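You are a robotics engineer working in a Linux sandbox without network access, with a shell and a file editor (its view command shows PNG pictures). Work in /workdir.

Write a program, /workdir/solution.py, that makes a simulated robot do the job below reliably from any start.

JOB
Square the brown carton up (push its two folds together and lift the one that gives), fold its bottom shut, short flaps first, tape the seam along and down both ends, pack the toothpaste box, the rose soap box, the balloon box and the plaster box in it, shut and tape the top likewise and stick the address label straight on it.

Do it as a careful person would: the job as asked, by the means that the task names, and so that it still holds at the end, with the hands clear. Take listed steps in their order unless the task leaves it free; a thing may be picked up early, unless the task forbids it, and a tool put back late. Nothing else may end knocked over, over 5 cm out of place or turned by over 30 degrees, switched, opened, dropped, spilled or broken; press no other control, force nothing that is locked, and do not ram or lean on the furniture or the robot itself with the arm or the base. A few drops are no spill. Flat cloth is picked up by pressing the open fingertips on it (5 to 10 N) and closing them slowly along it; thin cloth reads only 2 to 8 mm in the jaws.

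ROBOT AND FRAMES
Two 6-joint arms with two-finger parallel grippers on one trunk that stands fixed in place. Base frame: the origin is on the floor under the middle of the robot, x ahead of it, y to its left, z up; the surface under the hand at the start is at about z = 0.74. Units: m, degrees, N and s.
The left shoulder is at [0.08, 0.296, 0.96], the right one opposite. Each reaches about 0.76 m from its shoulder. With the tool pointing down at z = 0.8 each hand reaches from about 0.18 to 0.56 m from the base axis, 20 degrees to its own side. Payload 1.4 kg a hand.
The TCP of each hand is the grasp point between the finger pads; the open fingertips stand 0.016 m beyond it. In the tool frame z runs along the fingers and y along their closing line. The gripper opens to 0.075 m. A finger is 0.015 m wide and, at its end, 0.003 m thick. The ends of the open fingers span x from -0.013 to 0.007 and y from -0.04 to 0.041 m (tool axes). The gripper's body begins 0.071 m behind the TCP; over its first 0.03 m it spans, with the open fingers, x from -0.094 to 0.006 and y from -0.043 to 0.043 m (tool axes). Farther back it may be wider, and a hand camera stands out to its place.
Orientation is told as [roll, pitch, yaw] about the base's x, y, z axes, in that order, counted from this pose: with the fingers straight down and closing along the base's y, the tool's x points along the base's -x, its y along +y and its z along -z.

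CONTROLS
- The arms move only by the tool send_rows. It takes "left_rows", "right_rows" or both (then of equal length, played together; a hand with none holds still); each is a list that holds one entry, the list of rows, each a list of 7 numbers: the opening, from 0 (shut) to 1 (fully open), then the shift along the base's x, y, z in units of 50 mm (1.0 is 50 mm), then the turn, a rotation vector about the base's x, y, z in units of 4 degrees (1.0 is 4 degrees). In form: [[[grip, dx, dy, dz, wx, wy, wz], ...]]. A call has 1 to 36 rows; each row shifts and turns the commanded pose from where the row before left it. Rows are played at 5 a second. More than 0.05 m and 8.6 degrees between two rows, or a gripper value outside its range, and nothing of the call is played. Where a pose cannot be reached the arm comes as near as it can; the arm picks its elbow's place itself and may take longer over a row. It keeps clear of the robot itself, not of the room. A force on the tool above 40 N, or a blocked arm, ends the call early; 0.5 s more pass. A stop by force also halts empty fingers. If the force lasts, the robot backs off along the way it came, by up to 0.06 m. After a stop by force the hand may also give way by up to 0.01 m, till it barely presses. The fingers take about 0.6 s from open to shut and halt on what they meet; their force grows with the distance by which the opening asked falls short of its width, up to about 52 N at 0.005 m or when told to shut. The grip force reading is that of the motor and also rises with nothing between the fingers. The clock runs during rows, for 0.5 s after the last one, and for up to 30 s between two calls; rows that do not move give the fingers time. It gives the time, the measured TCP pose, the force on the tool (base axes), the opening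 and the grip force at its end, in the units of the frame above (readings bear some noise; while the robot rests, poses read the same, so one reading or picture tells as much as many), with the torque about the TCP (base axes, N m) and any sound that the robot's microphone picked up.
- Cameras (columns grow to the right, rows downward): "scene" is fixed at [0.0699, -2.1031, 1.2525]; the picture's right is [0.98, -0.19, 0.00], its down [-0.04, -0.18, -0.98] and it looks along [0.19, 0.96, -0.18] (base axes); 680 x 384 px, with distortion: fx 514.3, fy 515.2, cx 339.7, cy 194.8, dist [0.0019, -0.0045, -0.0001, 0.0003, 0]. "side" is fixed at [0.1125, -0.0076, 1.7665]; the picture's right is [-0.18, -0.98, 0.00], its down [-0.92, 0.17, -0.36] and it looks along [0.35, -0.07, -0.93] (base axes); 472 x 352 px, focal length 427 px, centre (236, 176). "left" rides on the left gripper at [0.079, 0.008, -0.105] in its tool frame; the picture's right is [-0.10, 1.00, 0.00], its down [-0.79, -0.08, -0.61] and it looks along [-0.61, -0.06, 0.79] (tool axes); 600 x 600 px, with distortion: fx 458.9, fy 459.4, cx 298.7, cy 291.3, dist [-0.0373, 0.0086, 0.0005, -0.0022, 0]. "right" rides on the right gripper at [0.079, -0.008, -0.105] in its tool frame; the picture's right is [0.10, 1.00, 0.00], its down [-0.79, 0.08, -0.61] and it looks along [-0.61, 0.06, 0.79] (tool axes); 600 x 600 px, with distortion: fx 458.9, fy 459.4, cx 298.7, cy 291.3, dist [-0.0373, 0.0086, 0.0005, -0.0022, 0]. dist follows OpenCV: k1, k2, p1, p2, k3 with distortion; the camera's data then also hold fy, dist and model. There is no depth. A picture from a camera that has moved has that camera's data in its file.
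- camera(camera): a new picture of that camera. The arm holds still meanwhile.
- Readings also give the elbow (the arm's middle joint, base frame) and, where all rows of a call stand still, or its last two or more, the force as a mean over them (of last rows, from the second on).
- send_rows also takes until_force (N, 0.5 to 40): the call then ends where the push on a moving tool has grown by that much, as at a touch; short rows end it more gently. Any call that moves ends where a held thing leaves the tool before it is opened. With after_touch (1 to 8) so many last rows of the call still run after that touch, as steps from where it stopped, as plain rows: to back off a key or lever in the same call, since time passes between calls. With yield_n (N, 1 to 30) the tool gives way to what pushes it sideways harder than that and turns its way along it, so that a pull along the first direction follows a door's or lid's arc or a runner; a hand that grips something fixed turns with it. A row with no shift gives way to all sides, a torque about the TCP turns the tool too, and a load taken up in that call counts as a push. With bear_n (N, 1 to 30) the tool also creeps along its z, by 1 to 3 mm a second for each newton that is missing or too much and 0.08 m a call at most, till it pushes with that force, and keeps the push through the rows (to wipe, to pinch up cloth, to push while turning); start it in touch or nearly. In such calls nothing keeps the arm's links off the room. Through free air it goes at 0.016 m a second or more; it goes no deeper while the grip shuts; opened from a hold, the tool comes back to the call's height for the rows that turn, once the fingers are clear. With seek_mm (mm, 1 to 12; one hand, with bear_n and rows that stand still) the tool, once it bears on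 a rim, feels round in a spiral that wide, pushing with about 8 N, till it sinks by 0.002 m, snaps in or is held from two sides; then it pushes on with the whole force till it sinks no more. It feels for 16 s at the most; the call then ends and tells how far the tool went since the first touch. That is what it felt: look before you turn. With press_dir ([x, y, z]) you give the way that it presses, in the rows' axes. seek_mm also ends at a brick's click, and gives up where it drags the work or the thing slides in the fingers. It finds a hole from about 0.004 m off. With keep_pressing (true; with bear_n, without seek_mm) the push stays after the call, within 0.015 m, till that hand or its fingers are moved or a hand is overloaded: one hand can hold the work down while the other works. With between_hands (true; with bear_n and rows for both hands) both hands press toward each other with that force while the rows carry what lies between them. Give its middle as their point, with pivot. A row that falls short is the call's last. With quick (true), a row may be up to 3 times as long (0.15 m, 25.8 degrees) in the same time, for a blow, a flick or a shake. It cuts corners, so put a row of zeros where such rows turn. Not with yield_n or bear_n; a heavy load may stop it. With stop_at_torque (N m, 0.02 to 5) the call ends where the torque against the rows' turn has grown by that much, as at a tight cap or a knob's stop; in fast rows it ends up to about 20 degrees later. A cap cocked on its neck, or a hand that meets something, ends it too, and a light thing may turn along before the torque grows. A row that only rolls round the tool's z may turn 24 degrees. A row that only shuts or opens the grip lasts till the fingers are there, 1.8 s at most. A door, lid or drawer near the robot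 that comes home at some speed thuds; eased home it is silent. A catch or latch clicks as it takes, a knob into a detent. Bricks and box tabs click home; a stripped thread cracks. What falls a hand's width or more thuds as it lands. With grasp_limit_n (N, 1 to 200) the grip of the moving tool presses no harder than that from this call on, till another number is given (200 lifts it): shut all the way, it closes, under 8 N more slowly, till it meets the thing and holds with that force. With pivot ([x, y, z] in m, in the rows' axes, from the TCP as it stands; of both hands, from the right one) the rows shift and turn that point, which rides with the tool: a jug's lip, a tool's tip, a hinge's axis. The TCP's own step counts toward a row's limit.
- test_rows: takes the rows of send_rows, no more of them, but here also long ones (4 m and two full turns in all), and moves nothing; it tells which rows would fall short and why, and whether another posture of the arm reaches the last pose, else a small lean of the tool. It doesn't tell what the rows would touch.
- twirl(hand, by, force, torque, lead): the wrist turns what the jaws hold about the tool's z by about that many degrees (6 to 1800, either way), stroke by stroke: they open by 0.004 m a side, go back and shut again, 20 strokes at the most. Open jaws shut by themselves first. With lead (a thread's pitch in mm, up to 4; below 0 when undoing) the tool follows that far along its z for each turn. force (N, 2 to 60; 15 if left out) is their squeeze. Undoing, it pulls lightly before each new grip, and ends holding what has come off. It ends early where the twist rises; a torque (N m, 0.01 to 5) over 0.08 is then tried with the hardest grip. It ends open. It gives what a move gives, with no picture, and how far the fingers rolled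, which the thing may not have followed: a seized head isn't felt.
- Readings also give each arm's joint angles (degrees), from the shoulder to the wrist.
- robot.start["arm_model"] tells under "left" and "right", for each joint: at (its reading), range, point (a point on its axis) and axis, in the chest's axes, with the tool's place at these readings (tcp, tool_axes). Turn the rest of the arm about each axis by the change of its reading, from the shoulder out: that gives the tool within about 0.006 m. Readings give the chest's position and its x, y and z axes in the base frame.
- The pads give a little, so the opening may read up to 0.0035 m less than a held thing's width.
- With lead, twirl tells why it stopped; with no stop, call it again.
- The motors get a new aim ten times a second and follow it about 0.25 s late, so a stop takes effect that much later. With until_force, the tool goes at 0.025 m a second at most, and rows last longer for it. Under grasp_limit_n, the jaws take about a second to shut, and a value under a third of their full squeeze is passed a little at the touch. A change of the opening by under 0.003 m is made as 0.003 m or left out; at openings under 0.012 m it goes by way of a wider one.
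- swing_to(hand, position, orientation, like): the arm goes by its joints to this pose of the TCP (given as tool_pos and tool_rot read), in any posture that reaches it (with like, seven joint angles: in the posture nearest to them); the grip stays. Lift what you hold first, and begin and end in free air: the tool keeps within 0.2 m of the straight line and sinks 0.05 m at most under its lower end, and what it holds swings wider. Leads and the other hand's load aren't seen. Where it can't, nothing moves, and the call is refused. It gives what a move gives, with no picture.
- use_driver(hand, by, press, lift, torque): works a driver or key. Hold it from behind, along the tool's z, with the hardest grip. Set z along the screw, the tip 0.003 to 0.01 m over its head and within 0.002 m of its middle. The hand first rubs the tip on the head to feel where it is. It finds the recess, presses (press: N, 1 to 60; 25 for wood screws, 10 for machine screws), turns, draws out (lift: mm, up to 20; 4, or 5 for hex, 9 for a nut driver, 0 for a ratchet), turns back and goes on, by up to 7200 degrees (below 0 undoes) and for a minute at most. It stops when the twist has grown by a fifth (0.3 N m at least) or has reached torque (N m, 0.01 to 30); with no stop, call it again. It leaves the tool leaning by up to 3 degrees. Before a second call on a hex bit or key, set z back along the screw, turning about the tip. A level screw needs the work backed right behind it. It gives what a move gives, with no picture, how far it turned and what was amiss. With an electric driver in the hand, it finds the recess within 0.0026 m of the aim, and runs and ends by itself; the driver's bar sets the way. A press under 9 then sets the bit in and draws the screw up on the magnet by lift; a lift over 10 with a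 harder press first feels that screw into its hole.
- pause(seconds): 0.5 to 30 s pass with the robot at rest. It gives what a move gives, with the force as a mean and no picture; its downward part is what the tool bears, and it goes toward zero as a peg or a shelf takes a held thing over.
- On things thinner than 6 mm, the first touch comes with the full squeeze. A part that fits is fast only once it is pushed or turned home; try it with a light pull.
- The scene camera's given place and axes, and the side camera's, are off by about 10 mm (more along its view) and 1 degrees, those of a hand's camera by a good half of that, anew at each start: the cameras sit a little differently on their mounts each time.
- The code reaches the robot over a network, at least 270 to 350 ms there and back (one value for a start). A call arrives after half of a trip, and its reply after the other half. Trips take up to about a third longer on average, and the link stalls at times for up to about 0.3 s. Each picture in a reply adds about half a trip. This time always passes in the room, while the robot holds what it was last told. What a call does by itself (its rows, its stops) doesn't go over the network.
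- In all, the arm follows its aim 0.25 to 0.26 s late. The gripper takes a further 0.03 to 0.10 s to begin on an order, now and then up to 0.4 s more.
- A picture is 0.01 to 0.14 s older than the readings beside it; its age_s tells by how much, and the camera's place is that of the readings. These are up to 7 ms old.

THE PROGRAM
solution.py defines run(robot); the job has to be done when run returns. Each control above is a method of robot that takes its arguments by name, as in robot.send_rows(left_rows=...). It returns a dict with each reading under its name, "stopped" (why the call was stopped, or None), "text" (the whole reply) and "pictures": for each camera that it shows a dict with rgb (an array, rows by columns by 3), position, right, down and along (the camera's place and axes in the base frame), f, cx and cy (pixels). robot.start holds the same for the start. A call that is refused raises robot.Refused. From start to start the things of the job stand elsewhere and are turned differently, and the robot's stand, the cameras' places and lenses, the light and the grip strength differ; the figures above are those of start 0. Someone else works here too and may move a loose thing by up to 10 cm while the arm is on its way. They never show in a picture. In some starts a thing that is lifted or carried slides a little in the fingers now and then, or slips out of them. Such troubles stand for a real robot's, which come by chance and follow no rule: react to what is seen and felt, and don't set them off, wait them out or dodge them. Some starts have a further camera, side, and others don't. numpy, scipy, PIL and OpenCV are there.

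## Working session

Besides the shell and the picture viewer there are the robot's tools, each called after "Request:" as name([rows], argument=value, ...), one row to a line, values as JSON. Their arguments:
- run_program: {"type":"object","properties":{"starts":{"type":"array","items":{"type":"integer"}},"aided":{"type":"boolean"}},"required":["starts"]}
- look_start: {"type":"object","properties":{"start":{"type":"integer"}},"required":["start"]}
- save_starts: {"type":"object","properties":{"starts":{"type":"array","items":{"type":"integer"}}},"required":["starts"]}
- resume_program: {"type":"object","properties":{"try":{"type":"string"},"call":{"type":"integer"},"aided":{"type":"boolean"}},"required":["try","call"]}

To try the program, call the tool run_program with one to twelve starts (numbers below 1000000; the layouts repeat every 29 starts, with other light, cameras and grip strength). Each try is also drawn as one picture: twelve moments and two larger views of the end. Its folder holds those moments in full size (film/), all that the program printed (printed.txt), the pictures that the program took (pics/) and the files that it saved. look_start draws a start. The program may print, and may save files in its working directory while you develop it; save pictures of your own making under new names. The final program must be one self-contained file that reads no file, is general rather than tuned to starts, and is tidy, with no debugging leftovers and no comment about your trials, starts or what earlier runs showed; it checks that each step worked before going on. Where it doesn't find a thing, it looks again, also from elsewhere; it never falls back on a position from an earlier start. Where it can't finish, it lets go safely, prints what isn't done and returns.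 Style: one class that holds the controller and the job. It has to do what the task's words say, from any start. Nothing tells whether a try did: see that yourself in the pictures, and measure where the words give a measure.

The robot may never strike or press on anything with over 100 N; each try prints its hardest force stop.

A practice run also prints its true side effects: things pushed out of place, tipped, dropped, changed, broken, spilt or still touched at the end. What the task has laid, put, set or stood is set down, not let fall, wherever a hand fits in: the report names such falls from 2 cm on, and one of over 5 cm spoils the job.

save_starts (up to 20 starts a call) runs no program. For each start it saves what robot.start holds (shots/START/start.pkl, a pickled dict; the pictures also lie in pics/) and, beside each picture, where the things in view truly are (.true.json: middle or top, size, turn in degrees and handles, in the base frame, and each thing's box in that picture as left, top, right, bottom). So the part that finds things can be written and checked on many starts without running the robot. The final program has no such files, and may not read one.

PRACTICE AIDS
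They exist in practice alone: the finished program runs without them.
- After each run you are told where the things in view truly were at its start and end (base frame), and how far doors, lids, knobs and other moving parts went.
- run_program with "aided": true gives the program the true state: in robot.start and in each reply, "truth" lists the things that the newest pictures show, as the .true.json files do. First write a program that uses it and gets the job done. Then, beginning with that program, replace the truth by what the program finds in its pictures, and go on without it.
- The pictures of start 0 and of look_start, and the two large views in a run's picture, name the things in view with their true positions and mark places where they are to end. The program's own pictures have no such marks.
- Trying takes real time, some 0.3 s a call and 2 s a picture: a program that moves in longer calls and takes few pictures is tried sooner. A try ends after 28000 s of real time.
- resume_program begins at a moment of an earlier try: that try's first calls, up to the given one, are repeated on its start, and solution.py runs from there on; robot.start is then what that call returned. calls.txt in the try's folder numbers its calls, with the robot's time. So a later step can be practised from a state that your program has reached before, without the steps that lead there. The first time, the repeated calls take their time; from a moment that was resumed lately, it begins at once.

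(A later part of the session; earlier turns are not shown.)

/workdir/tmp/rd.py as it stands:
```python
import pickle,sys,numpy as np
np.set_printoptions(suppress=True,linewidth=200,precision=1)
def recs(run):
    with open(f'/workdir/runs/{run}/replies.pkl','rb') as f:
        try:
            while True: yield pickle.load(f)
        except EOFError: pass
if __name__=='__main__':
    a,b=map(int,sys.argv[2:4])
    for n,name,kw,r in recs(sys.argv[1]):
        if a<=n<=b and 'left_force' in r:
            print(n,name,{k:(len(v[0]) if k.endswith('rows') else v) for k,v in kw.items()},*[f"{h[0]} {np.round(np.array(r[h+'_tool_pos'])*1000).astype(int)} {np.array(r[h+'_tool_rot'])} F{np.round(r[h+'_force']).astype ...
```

Request:
run_program(starts=[21,22,23,24,25,27,28,40], aided=true)

```text
start 21: the program ran to its end; ended at 1354 s after 580 calls; force stops 0; side effects: none; picture: runs/092_start21/film.png
truly, at the start (base frame, m): brown carton middle [0.46, 0.148, 0.742], turned -87.0 degrees; toothpaste box middle [0.317, 0.37, 0.756], turned -83.0 degrees; brown carton inside top [0.416, 0.146, 0.828], turned -87.0 degrees; rose soap box middle [0.399, 0.378, 0.755], turned -96.0 degrees; balloon box middle [0.403, 0.576, 0.758], turned -132.0 degrees; plaster box middle [0.342, -0.21, 0.753], turned -98.0 degrees; address label middle [0.52, 0.413, 0.815], turned -124.0 degrees; brown carton back bottom flap middle [0.375, -0.026, 0.752], turned to 0.0 degrees (shut 90.0, open 0.0); brown carton right bottom flap middle [0.381, -0.061, 0.745], turned to -0.0 degrees (shut 90.0, open 0.0); brown carton front bottom flap middle [0.367, 0.144, 0.742], turned to 0.0 degrees (shut 90.0, open 0.0); brown carton left bottom flap middle [0.369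, 0.179, 0.749], turned to 0.0 degrees (shut 90.0, open 0.0); brown carton back wall middle [0.469, -0.021, 0.752], turned to 178.0 degrees (shut 90.0, open 0.0); label feeder middle [0.542, 0.399, 0.777], turned -124.0 degrees; brown carton right wall middle [0.47, -0.057, 0.745], turned to 2.0 degrees (shut 90.0, open 0.0); brown carton left wall middle [0.458, 0.184, 0.749], turned to 2.0 degrees (shut 90.0, open 0.0); brown carton back top flap middle [0.562, -0.017, 0.752], turned to 0.0 degrees (shut 90.0, open 0.0)
truly, at the end (base frame, m): address label middle [0.419, -0.088, 0.845], turned -176.0 degrees; label feeder middle [0.542, 0.399, 0.777], turned -124.0 degrees; brown carton right top flap middle [0.463, -0.165, 0.839], turned to 90.0 degrees (shut 90.0, open 0.0); brown carton right wall middle [0.466, -0.208, 0.792], turned to 89.4 degrees (shut 90.0, open 0.0); blue tape gun middle [0.504, -0.31, 0.769], turned -4.0 degrees; brown carton back top flap middle [0.415, -0.089, 0.843], turned to 90.3 degrees (shut 90.0, open 0.0); brown carton back wall middle [0.372, -0.092, 0.792], turned to 90.6 degrees (shut 90.0, open 0.0)
truly, parts that move: brown carton back bottom flap turns from 90 (shut) to 0 (open) degrees: 0 at the start, -7.6 to 90.3 on the way, 90 at the end; brown carton right bottom flap turns from 90 (shut) to 0 (open) degrees: -0 at the start, -0.1 to 134.3 on the way, 89.7 at the end; brown carton front bottom flap turns from 90 (shut) to 0 (open) degrees: 0 at the start, -1.5 to 90.3 on the way, 90 at the end; brown carton left bottom flap turns from 90 (shut) to 0 (open) degrees: 0 at the start, 0 to 130.3 on the way, 89.7 at the end; brown carton back wall turns from 90 (shut) to 0 (open) degrees: 178 at the start, 45 to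 178 on the way, 90.6 at the end; brown carton right wall turns from 90 (shut) to 0 (open) degrees: 2 at the start, 2 to 135 on the way, 89.4 at the end; brown carton left wall turns from 90 (shut) to 0 (open) degrees: 2 at the start, 2 to 135 on the way, 89.4 at the end; brown carton back top flap turns from 90 (shut) to 0 (open) degrees: 0 at the start, -1.7 to 90.3 on the way, 90.3 at the end
done

start 22: the program ran to its end; ended at 1277 s after 542 calls; force stops 4, the hardest at 43 N; side effects: toothpaste box was let fall 2 cm into its place; picture: runs/092_start22/film.png
truly, at the start (base frame, m): brown carton middle [0.5, -0.005, 0.742], turned -90.0 degrees; toothpaste box middle [0.582, 0.357, 0.756], turned 169.0 degrees; brown carton inside top [0.455, -0.005, 0.828], turned -90.0 degrees; rose soap box middle [0.357, 0.295, 0.755], turned 70.0 degrees; balloon box middle [0.464, 0.255, 0.758], turned 122.0 degrees; plaster box middle [0.385, -0.37, 0.753], turned -93.0 degrees; address label middle [0.585, 0.24, 0.815], turned -90.0 degrees; brown carton back bottom flap middle [0.406, -0.175, 0.752], turned to 0.0 degrees (shut 90.0, open 0.0); brown carton front bottom flap middle [0.406, -0.005, 0.742], turned to 0.0 degrees (shut 90.0, open 0.0); brown carton left bottom flap middle [0.41, 0.03, 0.749], turned to 0.0 degrees (shut 90.0, open 0.0); brown carton right bottom flap middle [0.41, -0.21, 0.745], turned to -0.0 degrees (shut 90.0, open 0.0); brown carton back wall middle [0.5, -0.175, 0.752], turned to 178.0 degrees (shut 90.0, open 0.0); brown carton left wall middle [0.5, 0.03, 0.749], turned to 2.0 degrees (shut 90.0, open 0.0); brown carton right wall middle [0.5, -0.21, 0.745], turned to 2.0 degrees (shut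 90.0, open 0.0); brown carton back top flap middle [0.594, -0.175, 0.752], turned to 0.0 degrees (shut 90.0, open 0.0); brown carton front top flap middle [0.594, -0.005, 0.742], turned to 0.0 degrees (shut 90.0, open 0.0)
truly, at the end (base frame, m): brown carton middle [0.563, -0.097, 0.792], turned -91.0 degrees; toothpaste box middle [0.515, -0.102, 0.763], turned 95.0 degrees; brown carton inside top [0.476, -0.095, 0.748], turned -91.0 degrees; rose soap box middle [0.451, -0.138, 0.762], turned -91.0 degrees; balloon box middle [0.478, -0.131, 0.796], turned 88.0 degrees; plaster box middle [0.45, -0.042, 0.76], turned -92.0 degrees; address label middle [0.585, 0.24, 0.815], turned -90.0 degrees; brown carton right top flap middle [0.473, -0.217, 0.882], turned to 1.5 degrees (shut 90.0, open 0.0); blue tape gun middle [0.368, -0.556, 0.769], turned 41.0 degrees; brown carton right wall middle [0.473, -0.218, 0.792], turned to 89.1 degrees (shut 90.0, open 0.0); brown carton back top flap middle [0.391, -0.095, 0.886], turned to 2.7 degrees (shut 90.0, open 0.0); brown carton right bottom flap middle [0.474, -0.175, 0.745], turned to 89.7 degrees (shut 90.0, open 0.0); brown carton back wall middle [0.389, -0.095, 0.792], turned to 90.9 degrees (shut 90.0, open 0.0); brown carton front top flap middle [0.563, -0.097, 0.886], turned to -0.5 degrees (shut 90.0, open 0.0)
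truly, parts that move: brown carton back bottom flap turns from 90 (shut) to 0 (open) degrees: 0 at the start, -7.6 to 90.3 on the way, 90 at the end; brown carton front bottom flap turns from 90 (shut) to 0 (open) degrees: 0 at the start, -1 to 90.6 on the way, 90 at the end; brown carton left bottom flap turns from 90 (shut) to 0 (open) degrees: 0 at the start, 0 to 131.1 on the way, 89.7 at the end; brown carton right bottom flap turns from 90 (shut) to 0 (open) degrees: -0 at the start, -0.1 to 129.3 on the way, 89.7 at the end; brown carton back wall turns from 90 (shut) to 0 (open) degrees: 178 at the start, 45 to 178 on the way, 90.9 at the end; brown carton left wall turns from 90 (shut) to 0 (open) degrees: 2 at the start, 2 to 135 on the way, 89.1 at the end; brown carton right wall turns from 90 (shut) to 0 (open) degrees: 2 at the start, 2 to 135 on the way, 89.1 at the end; brown carton back top flap turns from 90 (shut) to 0 (open) degrees: 0 at the start, -9.6 to 6.3 on the way, 2.7 at the end
gave up: fold the top shut

start 23: the program ran to its end; ended at 1430 s after 599 calls; force stops 0; side effects: none; picture: runs/092_start23/film.png
truly, at the start (base frame, m): brown carton middle [0.519, 0.133, 0.742], turned -95.0 degrees; toothpaste box middle [0.374, 0.433, 0.756], turned -86.0 degrees; brown carton inside top [0.474, 0.136, 0.828], turned -95.0 degrees; rose soap box middle [0.498, 0.342, 0.755], turned 143.0 degrees; balloon box middle [0.504, 0.46, 0.758], turned -116.0 degrees; plaster box middle [0.394, -0.24, 0.753], turned -64.0 degrees; address label middle [0.643, 0.371, 0.815], turned -83.0 degrees; brown carton back bottom flap middle [0.411, -0.029, 0.752], turned to 0.0 degrees (shut 90.0, open 0.0); brown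 carton right bottom flap middle [0.412, -0.064, 0.745], turned to -0.0 degrees (shut 90.0, open 0.0); brown carton left bottom flap middle [0.432, 0.175, 0.749], turned to 0.0 degrees (shut 90.0, open 0.0); brown carton front bottom flap middle [0.425, 0.141, 0.742], turned to 0.0 degrees (shut 90.0, open 0.0); brown carton back wall middle [0.504, -0.037, 0.752], turned to 178.0 degrees (shut 90.0, open 0.0); brown carton left wall middle [0.522, 0.168, 0.749], turned to 2.0 degrees (shut 90.0, open 0.0); brown carton right wall middle [0.501, -0.072, 0.745], turned to 2.0 degrees (shut 90.0, open 0.0); brown carton left top flap middle [0.611, 0.16, 0.749], turned to 0.0 degrees (shut 90.0, open 0.0); brown carton back top flap middle [0.598, -0.045, 0.752], turned to 0.0 degrees (shut 90.0, open 0.0)
truly, at the end (base frame, m): brown carton middle [0.553, 0.002, 0.792], turned -86.0 degrees; address label middle [0.428, -0.01, 0.846], turned -174.0 degrees; blue tape gun middle [0.546, -0.257, 0.769], turned 34.0 degrees; brown carton left wall middle [0.457, 0.115, 0.792], turned to 89.4 degrees (shut 90.0, open 0.0); brown carton right wall middle [0.476, -0.127, 0.792], turned to 89.4 degrees (shut 90.0, open 0.0); brown carton right top flap middle [0.473, -0.084, 0.839], turned to 90.0 degrees (shut 90.0, open 0.0); brown carton left top flap middle [0.461, 0.072, 0.839], turned to 90.0 degrees (shut 90.0, open 0.0); label feeder middle [0.669, 0.375, 0.777], turned -83.0 degrees
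truly, parts that move: brown carton back bottom flap turns from 90 (shut) to 0 (open) degrees: 0 at the start, -9.9 to 90.3 on the way, 90 at the end; brown carton right bottom flap turns from 90 (shut) to 0 (open) degrees: -0 at the start, -0.1 to 129.4 on the way, 89.7 at the end; brown carton left bottom flap turns from 90 (shut) to 0 (open) degrees: 0 at the start, 0 to 129 on the way, 89.7 at the end; brown carton front bottom flap turns from 90 (shut) to 0 (open) degrees: 0 at the start, -0.7 to 90.3 on the way, 90 at the end; brown carton back wall turns from 90 (shut) to 0 (open) degrees: 178 at the start, 45 to 178 on the way, 90.6 at the end; brown carton left wall turns from 90 (shut) to 0 (open) degrees: 2 at the start, 2 to 135 on the way, 89.4 at the end; brown carton right wall turns from 90 (shut) to 0 (open) degrees: 2 at the start, 2 to 135 on the way, 89.4 at the end; brown carton left top flap turns from 90 (shut) to 0 (open) degrees: 0 at the start, 0 to 132.7 on the way, 90 at the end
done

start 24: the program ran to its end; ended at 1405 s after 583 calls; force stops 0; side effects: none; picture: runs/092_start24/film.png
truly, at the start (base frame, m): brown carton middle [0.499, -0.023, 0.742], turned -70.0 degrees; toothpaste box middle [0.392, 0.373, 0.756], turned -101.0 degrees; brown carton inside top [0.457, -0.038, 0.828], turned -70.0 degrees; rose soap box middle [0.427, 0.182, 0.755], turned -45.0 degrees; balloon box middle [0.504, 0.385, 0.758], turned 14.0 degrees; plaster box middle [0.389, -0.332, 0.753], turned -61.0 degrees; address label middle [0.6, 0.203, 0.815], turned -58.0 degrees; brown carton left bottom flap middle [0.403, -0.021, 0.749], turned to 0.0 degrees (shut 90.0, open 0.0); brown carton front bottom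 flap middle [0.411, -0.055, 0.742], turned to 0.0 degrees (shut 90.0, open 0.0); brown carton back bottom flap middle [0.468, -0.215, 0.752], turned to 0.0 degrees (shut 90.0, open 0.0); brown carton left wall middle [0.487, 0.01, 0.749], turned to 2.0 degrees (shut 90.0, open 0.0); brown carton right bottom flap middle [0.484, -0.247, 0.745], turned to -0.0 degrees (shut 90.0, open 0.0); brown carton back wall middle [0.557, -0.183, 0.752], turned to 178.0 degrees (shut 90.0, open 0.0); brown carton left top flap middle [0.572, 0.04, 0.749], turned to 0.0 degrees (shut 90.0, open 0.0); brown carton right wall middle [0.569, -0.216, 0.745], turned to 2.0 degrees (shut 90.0, open 0.0); brown carton front top flap middle [0.588, 0.009, 0.742], turned to 0.0 degrees (shut 90.0, open 0.0)
truly, at the end (base frame, m): brown carton middle [0.545, -0.113, 0.792], turned -89.0 degrees; address label middle [0.418, -0.118, 0.845], turned -179.0 degrees; brown carton right top flap middle [0.46, -0.194, 0.839], turned to 90.0 degrees (shut 90.0, open 0.0); brown carton right wall middle [0.461, -0.237, 0.792], turned to 89.3 degrees (shut 90.0, open 0.0); brown carton back top flap middle [0.415, -0.117, 0.843], turned to 90.3 degrees (shut 90.0, open 0.0); brown carton back wall middle [0.372, -0.118, 0.792], turned to 90.7 degrees (shut 90.0, open 0.0); blue tape gun middle [0.578, -0.471, 0.769], turned -13.0 degrees; brown carton front top flap middle [0.502, -0.114, 0.843], turned to 90.2 degrees (shut 90.0, open 0.0); label feeder middle [0.622, 0.217, 0.777], turned -58.0 degrees
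truly, parts that move: brown carton left bottom flap turns from 90 (shut) to 0 (open) degrees: 0 at the start, 0 to 129.8 on the way, 89.7 at the end; brown carton front bottom flap turns from 90 (shut) to 0 (open) degrees: 0 at the start, 0 to 90.3 on the way, 90 at the end; brown carton back bottom flap turns from 90 (shut) to 0 (open) degrees: 0 at the start, -7.2 to 90.3 on the way, 90 at the end; brown carton left wall turns from 90 (shut) to 0 (open) degrees: 2 at the start, 2 to 135 on the way, 89.3 at the end; brown carton right bottom flap turns from 90 (shut) to 0 (open) degrees: -0 at the start, -0.1 to 131.9 on the way, 89.7 at the end; brown carton back wall turns from 90 (shut) to 0 (open) degrees: 178 at the start, 45 to 178 on the way, 90.7 at the end; brown carton left top flap turns from 90 (shut) to 0 (open) degrees: 0 at the start, 0 to 132.2 on the way, 90 at the end; brown carton right wall turns from 90 (shut) to 0 (open) degrees: 2 at the start, 2 to 135 on the way, 89.3 at the end
done

start 25: the program ran to its end; ended at 1390 s after 582 calls; force stops 0; side effects: none; picture: runs/092_start25/film.png
truly, at the start (base frame, m): brown carton middle [0.45, 0.145, 0.742], turned -90.0 degrees; toothpaste box middle [0.327, 0.349, 0.756], turned -66.0 degrees; brown carton inside top [0.405, 0.145, 0.828], turned -90.0 degrees; rose soap box middle [0.44, 0.387, 0.755], turned 163.0 degrees; balloon box middle [0.442, 0.481, 0.758], turned 78.0 degrees; plaster box middle [0.335, -0.22, 0.753], turned -93.0 degrees; address label middle [0.535, 0.39, 0.815], turned -90.0 degrees; blue tape gun middle [0.484, -0.291, 0.769], turned 10.0 degrees; brown carton right bottom flap middle [0.36, -0.06, 0.745], turned to -0.0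 degrees (shut 90.0, open 0.0); brown carton right wall middle [0.45, -0.06, 0.745], turned to 2.0 degrees (shut 90.0, open 0.0); brown carton back bottom flap middle [0.356, -0.025, 0.752], turned to 0.0 degrees (shut 90.0, open 0.0); brown carton back wall middle [0.45, -0.025, 0.752], turned to 178.0 degrees (shut 90.0, open 0.0); brown carton right top flap middle [0.54, -0.06, 0.745], turned to -0.0 degrees (shut 90.0, open 0.0)
truly, at the end (base frame, m): brown carton middle [0.542, -0.029, 0.792], turned -84.0 degrees; address label middle [0.42, -0.04, 0.845], turned -174.0 degrees; blue tape gun middle [0.487, -0.289, 0.769], turned 11.0 degrees; label feeder middle [0.561, 0.39, 0.777], turned -90.0 degrees; brown carton right top flap middle [0.463, -0.118, 0.839], turned to 90.0 degrees (shut 90.0, open 0.0); brown carton right wall middle [0.468, -0.16, 0.792], turned to 89.0 degrees (shut 90.0, open 0.0); brown carton back top flap middle [0.413, -0.045, 0.843], turned to 90.3 degrees (shut 90.0, open 0.0)
truly, parts that move: brown carton right bottom flap turns from 90 (shut) to 0 (open) degrees: -0 at the start, -0.1 to 129.2 on the way, 89.7 at the end; brown carton right wall turns from 90 (shut) to 0 (open) degrees: 2 at the start, 2 to 135 on the way, 89 at the end; brown carton back bottom flap turns from 90 (shut) to 0 (open) degrees: 0 at the start, -7.5 to 90.3 on the way, 90 at the end; brown carton back wall turns from 90 (shut) to 0 (open) degrees: 178 at the start, 45 to 178 on the way, 91 at the end; brown carton right top flap turns from 90 (shut) to 0 (open) degrees: -0 at the start, -0 to 101.6 on the way, 90 at the end; brown carton back top flap turns from 90 (shut) to 0 (open) degrees: 0 at the start, -1 to 90.3 on the way, 90.3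 at the end; brown carton front top flap turns from 90 (shut) to 0 (open) degrees: 0 at the start, -1.6 to 90.3 on the way, 90.2 at the end; brown carton front bottom flap turns from 90 (shut) to 0 (open) degrees: 0 at the start, -1.1 to 90.3 on the way, 90 at the end
done

start 27: the program ran to its end; ended at 1257 s after 525 calls; force stops 0; side effects: none; picture: runs/092_start27/film.png
truly, at the start (base frame, m): brown carton middle [0.502, 0.017, 0.742], turned -87.0 degrees; toothpaste box middle [0.413, 0.241, 0.756], turned -98.0 degrees; brown carton inside top [0.457, 0.014, 0.828], turned -87.0 degrees; rose soap box middle [0.487, 0.258, 0.755], turned 96.0 degrees; balloon box middle [0.518, 0.399, 0.758], turned -23.0 degrees; plaster box middle [0.422, -0.319, 0.753], turned -76.0 degrees; address label middle [0.644, 0.261, 0.815], turned -73.0 degrees; brown carton back bottom flap middle [0.418, -0.159, 0.752], turned to 0.0 degrees (shut 90.0, open 0.0); brown carton right bottom flap middle [0.424, -0.194, 0.745], turned to -0.0 degrees (shut 90.0, open 0.0); brown carton front bottom flap middle [0.408, 0.011, 0.742], turned to 0.0 degrees (shut 90.0, open 0.0); brown carton left bottom flap middle [0.41, 0.046, 0.749], turned to 0.0 degrees (shut 90.0, open 0.0); brown carton back wall middle [0.512, -0.153, 0.752], turned to 178.0 degrees (shut 90.0, open 0.0); brown carton right wall middle [0.514, -0.188, 0.745], turned to 2.0 degrees (shut 90.0, open 0.0); brown carton left wall middle [0.499, 0.052, 0.749], turned to 2.0 degrees (shut 90.0, open 0.0); brown carton back top flap middle [0.605, -0.147, 0.752], turned to 0.0 degrees (shut 90.0, open 0.0); brown carton front top flap middle [0.595, 0.022, 0.742], turned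 to 0.0 degrees (shut 90.0, open 0.0)
truly, at the end (base frame, m): brown carton middle [0.516, -0.024, 0.792], turned -90.0 degrees; toothpaste box middle [0.466, -0.03, 0.763], turned 89.0 degrees; rose soap box middle [0.404, -0.072, 0.762], turned -90.0 degrees; balloon box middle [0.429, -0.064, 0.796], turned -90.0 degrees; plaster box middle [0.407, -0.342, 0.753], turned 2.0 degrees; address label middle [0.644, 0.261, 0.815], turned -73.0 degrees; brown carton right top flap middle [0.429, -0.146, 0.882], turned to 0.0 degrees (shut 90.0, open 0.0); blue tape gun middle [0.42, -0.594, 0.769], turned 38.0 degrees; brown carton left top flap middle [0.429, 0.096, 0.882], turned to 1.4 degrees (shut 90.0, open 0.0); brown carton right wall middle [0.429, -0.146, 0.792], turned to 89.9 degrees (shut 90.0, open 0.0); brown carton back top flap middle [0.342, -0.024, 0.886], turned to 0.5 degrees (shut 90.0, open 0.0); brown carton left wall middle [0.429, 0.098, 0.792], turned to 89.9 degrees (shut 90.0, open 0.0)
truly, parts that move: brown carton back bottom flap turns from 90 (shut) to 0 (open) degrees: 0 at the start, -6.5 to 90.3 on the way, 90.1 at the end; brown carton right bottom flap turns from 90 (shut) to 0 (open) degrees: -0 at the start, -0.1 to 130.1 on the way, 89.9 at the end; brown carton front bottom flap turns from 90 (shut) to 0 (open) degrees: 0 at the start, -0.8 to 90.3 on the way, 90.2 at the end; brown carton left bottom flap turns from 90 (shut) to 0 (open) degrees: 0 at the start, 0 to 129.9 on the way, 89.9 at the end; brown carton back wall turns from 90 (shut) to 0 (open) degrees: 178 at the start, 45 to 178 on the way, 90.1 at the end; brown carton right wall turns from 90 (shut) to 0 (open) degrees: 2 at the start, 2 to 135 on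 the way, 89.9 at the end; brown carton left wall turns from 90 (shut) to 0 (open) degrees: 2 at the start, 2 to 135 on the way, 89.9 at the end; brown carton back top flap turns from 90 (shut) to 0 (open) degrees: 0 at the start, -4.6 to 1.8 on the way, 0.5 at the end
gave up: pack the plaster box

start 28: the program ran to its end; ended at 1398 s after 603 calls; force stops 0; side effects: none; picture: runs/092_start28/film.png
truly, at the start (base frame, m): toothpaste box middle [0.421, 0.396, 0.756], turned -83.0 degrees; brown carton inside top [0.475, 0.177, 0.828], turned -87.0 degrees; rose soap box middle [0.528, 0.432, 0.755], turned -9.0 degrees; balloon box middle [0.438, 0.533, 0.758], turned -107.0 degrees; plaster box middle [0.424, -0.157, 0.753], turned -97.0 degrees; address label middle [0.674, 0.392, 0.815], turned -124.0 degrees; brown carton back bottom flap middle [0.436, 0.005, 0.752], turned to 0.0 degrees (shut 90.0, open 0.0); brown carton right bottom flap middle [0.442, -0.03, 0.745], turned to -0.0 degrees (shut 90.0, open 0.0); brown carton front bottom flap middle [0.426, 0.174, 0.742], turned to 0.0 degrees (shut 90.0, open 0.0); brown carton back wall middle [0.53, 0.01, 0.752], turned to 178.0 degrees (shut 90.0, open 0.0); brown carton right wall middle [0.532, -0.025, 0.745], turned to 2.0 degrees (shut 90.0, open 0.0); brown carton left bottom flap middle [0.428, 0.21, 0.749], turned to 0.0 degrees (shut 90.0, open 0.0); brown carton left wall middle [0.518, 0.215, 0.749], turned to 2.0 degrees (shut 90.0, open 0.0); brown carton back top flap middle [0.623, 0.016, 0.752], turned to 0.0 degrees (shut 90.0, open 0.0); brown carton right top flap middle [0.621, -0.02, 0.745], turned to -0.0 degrees (shut 90.0, open 0.0);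 brown carton front top flap middle [0.613, 0.185, 0.742], turned to 0.0 degrees (shut 90.0, open 0.0)
truly, at the end (base frame, m): brown carton middle [0.551, -0.033, 0.792], turned -84.0 degrees; address label middle [0.424, -0.045, 0.845], turned -173.0 degrees; brown carton right top flap middle [0.471, -0.121, 0.839], turned to 90.0 degrees (shut 90.0, open 0.0); brown carton right wall middle [0.476, -0.164, 0.792], turned to 88.8 degrees (shut 90.0, open 0.0); brown carton back top flap middle [0.421, -0.049, 0.843], turned to 90.3 degrees (shut 90.0, open 0.0)
truly, parts that move: brown carton back bottom flap turns from 90 (shut) to 0 (open) degrees: 0 at the start, -5.7 to 90.3 on the way, 90 at the end; brown carton right bottom flap turns from 90 (shut) to 0 (open) degrees: -0 at the start, -0.1 to 131.6 on the way, 89.7 at the end; brown carton front bottom flap turns from 90 (shut) to 0 (open) degrees: 0 at the start, -1.1 to 90.3 on the way, 90 at the end; brown carton back wall turns from 90 (shut) to 0 (open) degrees: 178 at the start, 45 to 178 on the way, 91.2 at the end; brown carton right wall turns from 90 (shut) to 0 (open) degrees: 2 at the start, 2 to 135 on the way, 88.8 at the end; brown carton left bottom flap turns from 90 (shut) to 0 (open) degrees: 0 at the start, 0 to 131.6 on the way, 89.7 at the end; brown carton left wall turns from 90 (shut) to 0 (open) degrees: 2 at the start, 2 to 135 on the way, 88.8 at the end; brown carton back top flap turns from 90 (shut) to 0 (open) degrees: 0 at the start, -3.6 to 90.3 on the way, 90.3 at the end
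done

start 40: the program ran to its end; ended at 1367 s after 582 calls; force stops 0; side effects: none; picture: runs/092_start40/film.png
truly, at the start (base frame, m): brown carton middle [0.471, 0.157, 0.742], turned -72.0 degrees; toothpaste box middle [0.441, 0.538, 0.756], turned -126.0 degrees; brown carton inside top [0.428, 0.143, 0.828], turned -72.0 degrees; rose soap box middle [0.527, 0.372, 0.755], turned -98.0 degrees; balloon box middle [0.685, 0.5, 0.758], turned 23.0 degrees; plaster box middle [0.529, -0.199, 0.753], turned -103.0 degrees; address label middle [0.694, 0.359, 0.815], turned -114.0 degrees; brown carton back bottom flap middle [0.433, -0.034, 0.752], turned to 0.0 degrees (shut 90.0, open 0.0); brown carton front bottom flap middle [0.382, 0.128, 0.742], turned to 0.0 degrees (shut 90.0, open 0.0); brown carton left bottom flap middle [0.375, 0.163, 0.749], turned to 0.0 degrees (shut 90.0, open 0.0); brown carton right bottom flap middle [0.448, -0.066, 0.745], turned to -0.0 degrees (shut 90.0, open 0.0); brown carton back wall middle [0.523, -0.005, 0.752], turned to 178.0 degrees (shut 90.0, open 0.0); brown carton left wall middle [0.46, 0.19, 0.749], turned to 2.0 degrees (shut 90.0, open 0.0); brown carton right wall middle [0.534, -0.039, 0.745], turned to 2.0 degrees (shut 90.0, open 0.0); brown carton back top flap middle [0.612, 0.023, 0.752], turned to 0.0 degrees (shut 90.0, open 0.0); brown carton front top flap middle [0.56, 0.185, 0.742], turned to 0.0 degrees (shut 90.0, open 0.0)
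truly, at the end (base frame, m): brown carton middle [0.549, -0.1, 0.792], turned -88.0 degrees; address label middle [0.42, -0.106, 0.845], turned -177.0 degrees; brown carton right top flap middle [0.465, -0.183, 0.839], turned to 90.0 degrees (shut 90.0, open 0.0); brown carton right wall middle [0.467, -0.226, 0.792], turned to 89.2 degrees (shut 90.0, open 0.0); brown carton back top flap middle [0.419, -0.107, 0.843], turned to 90.3 degrees (shut 90.0, open 0.0); brown carton back wall middle [0.376, -0.109, 0.792], turned to 90.8 degrees (shut 90.0, open 0.0); blue tape gun middle [0.603, -0.323, 0.769], turned 8.0 degrees; brown carton front top flap middle [0.506, -0.101, 0.843], turned to 90.2 degrees (shut 90.0, open 0.0)
truly, parts that move: brown carton back bottom flap turns from 90 (shut) to 0 (open) degrees: 0 at the start, -7.5 to 90.3 on the way, 90 at the end; brown carton front bottom flap turns from 90 (shut) to 0 (open) degrees: 0 at the start, -0.9 to 90.3 on the way, 90 at the end; brown carton left bottom flap turns from 90 (shut) to 0 (open) degrees: 0 at the start, 0 to 128.3 on the way, 89.7 at the end; brown carton right bottom flap turns from 90 (shut) to 0 (open) degrees: -0 at the start, -0.1 to 131.3 on the way, 89.7 at the end; brown carton back wall turns from 90 (shut) to 0 (open) degrees: 178 at the start, 45 to 178 on the way, 90.8 at the end; brown carton left wall turns from 90 (shut) to 0 (open) degrees: 2 at the start, 2 to 135 on the way, 89.2 at the end; brown carton right wall turns from 90 (shut) to 0 (open) degrees: 2 at the start, 2 to 135 on the way, 89.2 at the end; brown carton back top flap turns from 90 (shut) to 0 (open) degrees: 0 at the start, -4.1 to 90.3 on the way, 90.3 at the end
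done
```

```bash
cd /workdir; grep -H "Trying\|STOP\|resync\|!!\|>>" runs/092_start*/log.txt | cut -c10-190; echo; sed -n '/== 11/,$p' runs/092_start22/log.txt | grep -v "Trying\|STOP" | cut -c1-170 | head -30; sed -n '/== 10/,$p' runs/092_start27/log.txt | cut -c1-170 | head -24
```

```text
start21/log.txt:   !! #126 reach left -16 [ 517    1 1043] [ 21  59  10  84  32 -54]
start21/log.txt:   !! #316 reach left -18 [436 -46 978] [ 46  61   8  94  87 -44]
start21/log.txt:   #353 resync left [-6  8 -2] [ 1.5  1.1 -0.1]
start21/log.txt:   !! #359 reach left -17 [403 -57 984] [ 47  59   9  97  80 -42]
start21/log.txt:   #361 resync left [ 6 -9  1] [-1.7  1.  -1. ]
start21/log.txt:   !! #381 reach right -8 [380   0 970] [ 40  50  37  90  74 -49]
start21/log.txt:   #412 resync right [7 7 4] [-2.1  0.7  1.1]
start22/log.txt:   !! #122 reach left -14 [514 -13 993] [ 21  66  12  77  33 -52]
start22/log.txt:   !! #124 reach left -14 [514 -13 993] [ 21  66  12  77  33 -52]
start22/log.txt:   !! #125 reach left -23 [ 519   30 1043] [ 17  61   3  89  31 -61]
start22/log.txt:Trying to fold the bottom shut: the flaps do not shut.
start22/log.txt:   !! #179 reach right -4 [ 395 -201 1172] [-6  7 66 95 54 98]
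start22/log.txt:   !! #216 reach left -15 [ 453  -41 1022] [ 35  57  11  85  64 -44]
start22/log.txt:   !! #362 reach left -13 [435 -49 967] [ 46  63  13  87  93 -45]
start22/log.txt:   STOP #451 stopped in row 15 (left hand): the force on the tool passed its limit at 42 N (the readings are from after the stop); th
start22/log.txt:Trying to fold the top shut: stopped in row 15 (left hand): the force on the tool passed its limit at 42 N (the readings are from after the stop); the commanded pose
start22/log.txt:   STOP #479 stopped in row 15 (right hand): the force on the tool passed its limit at 42 N (the readings are from after the stop); t
start22/log.txt:Trying to fold the top shut: stopped in row 15 (right hand): the force on the tool passed its limit at 42 N (the readings are from after the stop); the commanded pos
start22/log.txt:   STOP #507 stopped in row 16 (left hand): the force on the tool passed its limit at 43 N (the readings are from after the stop); th
start22/log.txt:Trying to fold the top shut: stopped in row 16 (left hand): the force on the tool passed its limit at 43 N (the readings are from after the stop); the commanded pose
start22/log.txt:   STOP #535 stopped in row 15 (right hand): the force on the tool passed its limit at 42 N (the readings are from after the stop); t
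start22/log.txt:Trying to fold the top shut: stopped in row 15 (right hand): the force on the tool passed its limit at 42 N (the readings are from after the stop); the commanded pos
start23/log.txt:   !! #126 reach left -21 [ 519   30 1043] [ 17  59   5  89  31 -60]
start23/log.txt:   !! #316 reach left -15 [441 -46 973] [ 47  61  11  89  93 -45]
start23/log.txt:   !! #337 reach left -16 [385 -63 971] [ 45  61  10  96  71 -42]
start23/log.txt:   !! #359 reach left -15 [405 -77 977] [ 45  60  11  89  73 -43]
start23/log.txt:   #411 resync right [7 7 7] [-2.2  0.6  1.4]
start23/log.txt:   STOP #571 stopped in row 5 (right hand): the held thing left the tool; the commanded pose is now the measured one
start23/log.txt:Trying to put the tape gun back: stopped in row 5 (right hand): the held thing left the tool; the commanded pose is now the measured one.
start24/log.txt:   !! #143 reach left -17 [ 519   30 1043] [ 18  59   9  89  32 -59]
start24/log.txt:   !! #330 reach left -19 [438 -44 976] [ 46  61   7  93  88 -45]
start24/log.txt:   !! #351 reach left -15 [385 -65 973] [ 46  61  11  96  72 -41]
start24/log.txt:   !! #376 reach left -19 [409 -57 982] [ 46  60   7  95  80 -42]
start24/log.txt:   !! #397 reach right -5 [382   2 969] [ 41  49  38  89  74 -48]
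start24/log.txt:   #428 resync right [7 7 4] [-2.1  0.7  1.3]
start25/log.txt:   !! #125 reach left -20 [ 519   30 1043] [ 17  60   6  89  31 -60]
start25/log.txt:   !! #316 reach left -19 [434 -44 975] [ 45  62   7  93  87 -45]
start25/log.txt:   !! #362 reach left -17 [401 -56 978] [ 46  61   9  96  79 -43]
start25/log.txt:   #415 resync right [8 7 6] [-2.4  0.4  1.4]
start27/log.txt:   !! #149 reach left -25 [554 -14 993] [ 21  67   1  77  32 -54]
start27/log.txt:   !! #151 reach left -25 [554 -14 993] [ 21  67   1  77  32 -54]
start27/log.txt:   !! #152 reach left -35 [ 559   29 1043] [ 16  62  -9  88  31 -62]
start27/log.txt:   !! #214 reach left -13 [ 453  -41 1022] [ 36  57  13  85  64 -43]
start27/log.txt:   !! #361 reach left -16 [449 -47 975] [ 46  62  10  88  92 -46]
start27/log.txt:   !! #383 reach left -15 [395 -72 973] [ 43  62  11  92  66 -42]
start27/log.txt:   #420 resync right [-7 -4 -1] [-1.6  1.8 -0. ]
start27/log.txt:   #423 resync right [-6 -6  3] [-1.3  1.4 -0.1]
start27/log.txt:   >> #424 right hand out of reach, approached as far as the arm can: row 1 (row 1: joint 4 at its end (1 is at the shoulder); short by 0.006 m and 2.0 degrees)
start27/log.txt:Trying to pack the plaster box: an arm cannot get there.
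start27/log.txt:   !! #429 reach right -22 [ 402   -3 1039] [ 39  54   4 106  74 -49]
start27/log.txt:   >> #430 right hand out of reach, approached as far as the arm can: row 2 (row 2: joint 4 at its end (1 is at the shoulder); short by 0.008 m and 0.0 degrees)
start27/log.txt:Trying to back the right hand off: an arm cannot get there.
start27/log.txt:   #432 resync right [14 11  0] [-3.2 -2.4  0.6]
start27/log.txt:   #451 resync right [-14 -11  -1] [-2.6  2.9  0.1]
start27/log.txt:   >> #452 right hand out of reach, approached as far as the arm can: row 1 (row 1: joint 4 at its end (1 is at the shoulder); short by 0.008 m and 2.0 degrees)
start27/log.txt:Trying to pack the plaster box: an arm cannot get there.
start27/log.txt:   !! #457 reach right -22 [ 407    2 1042] [ 39  54   4 105  73 -50]
start27/log.txt:   >> #458 right hand out of reach, approached as far as the arm can: row 2 (row 2: joint 4 at its end (1 is at the shoulder); short by 0.009 m and 0.0 degrees)
start27/log.txt:Trying to back the right hand off: an arm cannot get there.
start27/log.txt:   #460 resync right [13  8 -2] [-3.2 -2.2  0.7]
start27/log.txt:   #479 resync right [-7 -7 -1] [-1.7  2.2 -0.5]
start27/log.txt:   #482 resync right [-7 -4  3] [-1.3  1.3  0.2]
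start27/log.txt:   >> #483 right hand out of reach, approached as far as the arm can: row 1 (row 1: joint 4 at its end (1 is at the shoulder); short by 0.008 m and 2.0 degrees)
start27/log.txt:Trying to pack the plaster box: an arm cannot get there.
start27/log.txt:   !! #488 reach right -22 [ 404   -1 1034] [ 39  55   4 106  73 -49]
start27/log.txt:   >> #489 right hand out of reach, approached as far as the arm can: row 2 (row 2: joint 4 at its end (1 is at the shoulder); short by 0.007 m and 0.0 degrees)
start27/log.txt:Trying to back the right hand off: an arm cannot get there.
start27/log.txt:   #491 resync right [17 12  0] [-3.5 -2.5  0.7]
start27/log.txt:   #510 resync right [-13 -11  -1] [-2.8  2.8 -0. ]
start27/log.txt:   >> #511 right hand out of reach, approached as far as the arm can: row 1 (row 1: joint 4 at its end (1 is at the shoulder); short by 0.008 m and 2.0 degrees)
start27/log.txt:Trying to pack the plaster box: an arm cannot get there.
start27/log.txt:   !! #516 reach right -22 [ 405    2 1037] [ 39  55   4 105  73 -49]
start27/log.txt:   >> #517 right hand out of reach, approached as far as the arm can: row 2 (row 2: joint 4 at its end (1 is at the shoulder); short by 0.008 m and 0.0 degrees)
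start27/log.txt:Trying to back the right hand off: an arm cannot get there.
start27/log.txt:   #519 resync right [16 10  1] [-3.  -2.5  0.7]
start28/log.txt:   !! #124 reach left -26 [554 -14 993] [ 20  67   0  77  32 -54]
start28/log.txt:   !! #126 reach left -26 [554 -14 993] [ 20  67   0  77  32 -54]
start28/log.txt:   !! #127 reach left -36 [ 559   29 1043] [ 16  63 -10  89  30 -62]
start28/log.txt:   !! #315 reach left -16 [450 -44 974] [ 45  62  10  88  92 -46]
start28/log.txt:   !! #333 reach left -9 [396 -69 920] [ 44  66  17  88  71 -43]
start28/log.txt:   !! #336 reach left -21 [396 -69 973] [ 44  62   5  95  71 -43]
start28/log.txt:   !! #357 reach left -17 [419 -75 978] [ 43  61   9  88  71 -44]
start28/log.txt:   #409 resync right [6 8 6] [-2.6  0.5  1.1]
start40/log.txt:   !! #135 reach left -27 [554 -14 993] [ 21  67  -1  77  32 -54]
start40/log.txt:   !! #137 reach left -27 [554 -14 993] [ 21  67  -1  77  32 -54]
start40/log.txt:   !! #138 reach left -37 [ 559   29 1043] [ 16  62 -11  89  31 -62]
start40/log.txt:   !! #327 reach left -15 [446 -41 974] [ 46  61  11  88  92 -47]
start40/log.txt:   !! #348 reach left -13 [393 -58 973] [ 43  61  13  93  67 -44]
start40/log.txt:   #386 resync right [-6 -5  1] [-1.2  1.7  0. ]
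start40/log.txt:   #389 resync right [-11  -9  -1] [-2.   2.5  0. ]
start40/log.txt:   #428 resync right [7 5 8] [-2.5  0.7  1.5]

== 11 fold the top shut #430 t1032
   #434 carton [402 -29] 0 err [ 3 -7]-1.1 sd 0.2 0.1 n 433 ev 1.00
     form -1 [-1  1  6  1] btf:5 ftf:-0 lbf:90 ltf:1 rbf:90 rtf:1 rw:89
   #437 carton [401 -29] 1 err [ 2 -7]-2.0 sd 2.9 0.2 n 72 ev 1.00
   #437 confirm carton 1.00 0.0 [-1  0] 0.4
   #446 carton [ 453 -108] -1 err [ 2 -8]-0.8 sd 0.3 0.1 n 400 ev 1.00
     form -1 [-1  1  5  2] bbf:90 btf:5 ftf:-0 lbf:90 ltf:1 rtf:1 rw:89
   #450 carton [ 451 -109] -1 err [ 0 -9]-0.4 sd 1.2 0.1 n 154 ev 1.00
   #450 confirm carton 0.99 154.0 [-2 -1] 0.4
     play:539<play:1911<move:559<fold_three:1433<fold_flaps:1458 #451
   #462 carton [ 467 -102] -0 err [ 1 -6]-0.5 sd 0.2 0.1 n 439 ev 1.00
     form -1 [-2  2  6  2] bbf:90 btf:5 ftf:-0 lbf:90 ltf:2 rtf:2 rw:89
   #465 carton [ 466 -105] -0 err [ 0 -9]-1.7 sd 4.2 0.2 n 56 ev 1.00
   #465 confirm carton 1.00 0.0 [-1 -3] -0.2
   #474 carton [ 460 -107] -1 err [ 0 -9]-1.2 sd 0.5 0.1 n 358 ev 1.00
     form -1 [-2  1  6  2] bbf:90 btf:4 ftf:-0 lbf:90 ltf:2 rtf:2 rw:89
   #478 carton [ 460 -108] -1 err [-1 -9]-0.8 sd 0.9 0.1 n 174 ev 1.00
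   #478 confirm carton 0.99 173.68540009446954 [-1 -1] 0.4
     play:539<play:1911<move:559<fold_three:1433<fold_flaps:1458 #479
   #490 carton [ 476 -102] 2 err [ 1 -8]-0.9 sd 0.3 0.1 n 439 ev 1.00
     form -1 [-2  2  5  1] btf:4 ftf:-0 lbf:90 ltf:2 rtf:2 rw:89
   #493 carton [ 476 -105] 2 err [  0 -11]-2.6 sd 3.6 0.2 n 58 ev 1.00
   #493 confirm carton 0.97 0.0 [ 0 -3] 0.1
   #502 carton [ 467 -108] -2 err [ 2 -7]-0.4 sd 0.3 0.1 n 364 ev 1.00
     form -1 [-1  3  3  2] btf:2 ftf:-0 lbf:90 ltf:2 rbf:90 rtf:2 rw:89
   #506 carton [ 463 -110] -2 err [-1 -9]-0.8 sd 1.0 0.1 n 143 ev 1.00
   #506 confirm carton 0.99 141.9539809568207 [-3 -2] -0.4
     play:539<play:1911<move:559<fold_three:1433<fold_flaps:1458 #507
   #518 carton [ 478 -109] 2 err [  0 -10]-1.1 sd 0.3 0.1 n 434 ev 1.00
     form -1 [-2  2  4  1] btf:2 ftf:-0 lbf:90 ltf:2 rbf:90 rtf:2 rw:89
== 10 pack the plaster box #407 t996
   #411 carton [420 -28] -0 err [-9 -4]-0.0 sd 0.3 0.1 n 455 ev 1.00
     form 1 [-2  1  1  0] btf:0 ftf:-0 lbf:90 ltf:1 rbf:90 rtf:0 rw:90
   #419 gauge [-4  1  5] [ 0.3 -0.7  0.4] sd [0.4 0.3 1. ] [0.9 0.8 0.4] 36
   #420 resync right [-7 -4 -1] [-1.6  1.8 -0. ]
   #422 carton [418 -28] 0 err [-11  -4]0.0 sd 1.2 0.5 n 51 ev 1.00
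   #422 confirm carton 1.00 50.94245416537154 [-2  0] 0.0
   #423 resync right [-6 -6  3] [-1.3  1.4 -0.1]
   >> #424 right hand out of reach, approached as far as the arm can: row 1 (row 1: joint 4 at its end (1 is at the shoulder); short by 0.006 m and 2.0 degrees)
Trying to pack the plaster box: an arm cannot get there.
     play:539<play:1911<move:559<go:562<travel:649 #424
   !! #429 reach right -22 [ 402   -3 1039] [ 39  54   4 106  74 -49]
   >> #430 right hand out of reach, approached as far as the arm can: row 2 (row 2: joint 4 at its end (1 is at the shoulder); short by 0.008 m and 0.0 degrees)
Trying to back the right hand off: an arm cannot get there.
   #432 resync right [14 11  0] [-3.2 -2.4  0.6]
   #442 carton [418 -30] 0 err [-11  -6]0.2 sd 0.4 0.2 n 298 ev 1.00
     form 0 [-2  2  1 -1] bbf:90 btf:0 fbf:90 ftf:-0 ltf:1 rbf:90 rtf:0 rw:90
   #450 gauge [-2  1  4] [ 0.4 -0.8  0.8] sd [0.4 0.3 1. ] [0.9 0.9 0.4] 35
   #451 resync right [-14 -11  -1] [-2.6  2.9  0.1]
   >> #452 right hand out of reach, approached as far as the arm can: row 1 (row 1: joint 4 at its end (1 is at the shoulder); short by 0.008 m and 2.0 degrees)
Trying to pack the plaster box: an arm cannot get there.
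     play:539<play:1911<move:559<go:562<travel:649 #452
   !! #457 reach right -22 [ 407    2 1042] [ 39  54   4 105  73 -50]
   >> #458 right hand out of reach, approached as far as the arm can: row 2 (row 2: joint 4 at its end (1 is at the shoulder); short by 0.009 m and 0.0 degrees)
```

```bash
cd /workdir && sed -n '1,/== 11/p' runs/092_start22/log.txt | grep -v "carton \[\|confirm\|roll\|drag" | cut -c1-170 | head -70; python3 tmp/rd.py 092_start22 447 452 | cut -c1-220; python3 tmp/rd.py 092_start22 479 479 | cut -c1-220
```

```text
== 0 find the things #0 t0
  cal 3449 [array([ 0.9, -0.1,  0.4, -4.8,  0.3,  1.7]), array([-0.4,  0.2,  0.1,  2.7,  1.4, -1.9])]
   [ 300  800 -710  500] cart tape labe toot rose ball plas
== 1 make room #28 t61
   #42 tape gun [ 528 -449] 9 err [-6 -8]-0.7 sd 0.5 0.2 n 123 ev 0.97
   #45 tape gun [ 529 -451] 10 err [ -5 -10]-0.5 sd 0.7 0.2 n 35 ev 0.95
   #57 tape gun [ 364 -561] 39 err [ -6 -10]-0.8 sd 0.5 0.2 n 113 ev 0.95
== 2 square the carton up #57 t146
     form 88 [0 0 0 0] bbf:0 fbf:0 lbf:0 ltf:0 rbf:-0 rtf:-0 rw:2
     form 88 [0 0 0 0] bbf:0 fbf:-0 lbf:0 ltf:0 rbf:-0 rw:2
   #94 closed in l tip[441 138 742] F[ 1 11 11] w0 r tip[ 444 -272  744] F[-1 -6  0] w0 
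   #95 squeezed l tip[440 132 743] F[-1 28 10] w0 r tip[ 441 -266  744] F[  0 -22   0] w0 
   #96 rise l tip[441 137 742] F[-1  9  8] w0 r tip[ 444 -243  839] F[-1 -7  2] w0 rw:37
   #105 over l tip[442  26 868] F[-2  0  9] w0 r tip[ 443 -145  849] F[-2 -3  2] w0 rw:135
     form -4 [ 1  0 -1  0] bbf:0 btf:0 fbf:0 lbf:0 ltf:-0 rbf:-0 rw:93
== 3 stand it on end #113 t267
     form -3 [-7 -2 -4  0] bbf:0 btf:0 fbf:0 lbf:0 ltf:-0 rbf:-0 rw:93
   !! #122 reach left -14 [514 -13 993] [ 21  66  12  77  33 -52]
   #123 stood l tip[512 -27 988] F[-3  1  3] w3 r tip[ 346 -428 1049] F[0 0 0] w75 bbf:-2 btf:0 fbf:0 i:[428 -66 929]y-90tNone lbf:0 ltf:0 rbf:-0
   !! #124 reach left -14 [514 -13 993] [ 21  66  12  77  33 -52]
   !! #125 reach left -23 [ 519   30 1043] [ 17  61   3  89  31 -61]
== 4 fold the bottom shut #126 t299
     form -0 [-2  0 -1 -2] bbf:-2 fbf:0 ftf:1 lbf:0 ltf:0 rbf:-0 rw:90
     form 0 [-2 -1 -2 -2] bbf:-1 fbf:-1 lbf:0 ltf:0 rbf:-0 rtf:-0 rw:90
   #150 shorts l tip[488 -30 894] F[ 2 -1  2] w0 r tip[ 485 -190  895] F[0 2 4] w0 bbf:-1 fbf:-1 lbf:131 ltf:0 rbf:129 rtf:-0
   #155 bridge l tip[485 -40 913] F[0 0 1] w0 r tip[449 -57 917] F[ 0 -1  3] w0 bbf:-1 btf:1 fbf:-1 lbf:108 ltf:0 rbf:102
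   #159 lean l tip[503 -22 958] F[ 3 -1  5] w3 r tip[448 -55 918] F[0 0 2] w0 bbf:45 fbf:-1 ftf:4 lbf:98 ltf:0 rbf:102
   #164 near l tip[477 -22 957] F[2 2 7] w33 r tip[418 -73 922] F[-1  2 19] w0 bbf:46 fbf:90 ftf:8 lbf:90 ltf:0 rbf:90
   #166 far l tip[484 -17 925] F[ 3 -1  9] w57 r tip[409 -74 918] F[-4  1 21] w0 bbf:26 btf:-10 fbf:91 lbf:98 ltf:0 rbf:94
     form 1 [25 87 53 82] bbf:25 btf:-1 fbf:52 lbf:89 ltf:0 rbf:88 rw:88
Trying to fold the bottom shut: the flaps do not shut.
     fold_flaps:1477<guarded:1962<<lambda>:1970 #173
   !! #179 reach right -4 [ 395 -201 1172] [-6  7 66 95 54 98]
     form 2 [24 86 52 83] bbf:25 fbf:52 lbf:89 ltf:0 rbf:88 rtf:-0 rw:88
   #193 near l tip[423 -18 953] F[3 0 4] w30 r tip[384 -83 920] F[-1 -1 23] w0 bbf:69 fbf:90 ftf:2 lbf:90 ltf:0 rbf:90
   #195 far l tip[410 -19 929] F[ 0 -1 14] w56 r tip[384 -82 920] F[-2 -2 22] w0 bbf:90 fbf:90 ftf:2 lbf:90 ltf:0 rbf:90
     form 1 [51 85 53 88] bbf:51 fbf:53 ftf:1 lbf:89 ltf:0 rbf:89 rw:88
== 5 tape the bottom #202 t487
   #204 tape gun [ 365 -558] 39 err [-5 -7]-0.8 sd 0.6 0.5 n 41 ev 0.80
     form 1 [51 81 52 88] bbf:51 fbf:53 ftf:1 lbf:89 rbf:89 rtf:-0 rw:88
   !! #216 reach left -15 [ 453  -41 1022] [ 35  57  11  85  64 -44]
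     form 2 [52 82 52 88] bbf:53 fbf:53 ftf:-1 lbf:88 ltf:-0 rbf:88 rtf:1 rw:89
   #224 tape gun [ 364 -558] 40 err [-6 -7]-0.5 sd 0.3 0.3 n 22 ev 1.00
   #231 gauge [-5 -2 -1] [-0.3 -0.2 -0.4] sd [0.9 2.5 1.5] [1.4 0.7 1.1] 56
   #236 astride l tip[ 456 -143  928] F[ 0  2 24] w69 r tip[ 492 -316 1069] F[ 0  0 -4] w22 bbf:90 btf:5 fbf:90 lbf:90 rbf:90
   #237 cross 91 [ 0. 40. 45. 30.] 35
   #266 gauge [6 1 2] [0.6 1.9 0.6] sd [0.7 1.8 0.8] [0.7 0.6 1.2] 52
   #292 tape gun [ 363 -564] 41 err [-5 -8]-0.1 sd 0.4 0.3 n 93 ev 0.82
     form 1 [90 90 90 90] bbf:90 fbf:90 ftf:-1 lbf:90 ltf:-0 rbf:90 rw:89
   #298 tape left [ 53  52  52  49  52  85 100 105 116]
   #300 tape right [100  97 103 106 109 109  99  94  94]
== 6 turn the carton over #300 t703
     form 1 [90 90 90 90] bbf:90 fbf:90 lbf:90 ltf:-0 rbf:90 rtf:1 rw:89
   #311 squeeze l tip[448   3 872] F[-2 14  3] w69 r tip[ 469 -242  858] F[  1 -14  -2] w0 i:[ 458 -114  927]y-84tNone
   #316 down l tip[374  94 818] F[-3 14  3] w69 r tip[ 421 -152  809] F[  3 -14  -2] w0 i:[399 -20 750]y-82tNone
     form -0 [-2 -1  6  2] bbf:90 btf:5 ftf:-1 ltf:1 rbf:90 rtf:1 rw:89
== 7 pack the toothpaste box #324 t755
     form -1 [-1  2  5  2] bbf:90 btf:5 ftf:-1 ltf:1 rbf:90 rtf:1 rw:89
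     form -0 [-2  1  7  2] btf:5 ftf:-1 lbf:90 ltf:1 rbf:90 rtf:1 rw:89
   #349 gauge [-3  0  4] [-0.  -0.1 -0. ] sd [0.6 0.4 0.9] [1.3 0.9 0.8] 12
     form -0 [-1  1  5  2] bbf:90 btf:5 ftf:-1 lbf:90 ltf:1 rtf:1 rw:89
   !! #362 reach left -13 [435 -49 967] [ 46  63  13  87  93 -45]
== 8 pack the rose soap box #365 t874
     form -1 [-1  0  5  1] btf:5 ftf:-0 lbf:90 ltf:1 rbf:90 rtf:1 rw:89
   #377 gauge [-1 -2  1] [-0.2 -0.2 -0.2] sd [0.2 0.6 0.6] [1.1 0.7 0.6] 25
== 9 pack the balloon box #387 t931
     form -1 [-1  0  5  3] btf:5 ftf:-0 lbf:90 ltf:1 rbf:90 rtf:1 rw:89
   #399 gauge [-1 -1  3] [-0.4 -0.  -0.5] sd [0.2 0.6 1. ] [0.8 1.5 0.7] 25
== 10 pack the plaster box #408 t980
     form -1 [-1  1  5  2] btf:5 ftf:-0 lbf:90 ltf:1 rbf:90 rtf:1 rw:89
447 send_rows {'left_rows': 13} l [488  64 958] [  26.2  -38.3 -109. ] F[-1 -1  0] w24 r [ 367 -247 1144] [-33.   10.3 125. ] F[-1  0  0] w75 
448 send_rows {'right_rows': 8} l [488  64 959] [  26.3  -38.2 -109.2] F[0 1 0] w0 r [ 474 -268  979] [-33.2 -38.8 110.1] F[ 2 -1  0] w45 
451 send_rows {'left_rows': 18, 'right_rows': 18} l [498  42 888] [  23.7  -28.  -100.8] F[-2  5  3] w0 r [ 495 -243  914] [-32.9 -28.4 101.7] F[ 1 -3  1] w0 stopped in row 15 (left hand):
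479 send_rows {'left_rows': 18, 'right_rows': 18} l [498  43 884] [  22.2  -27.4 -100. ] F[2 1 1] w0 r [ 510 -244  914] [-35.7 -27.1 102.9] F[-2 -2  2] w0 stopped in row 15 (right hand)
```

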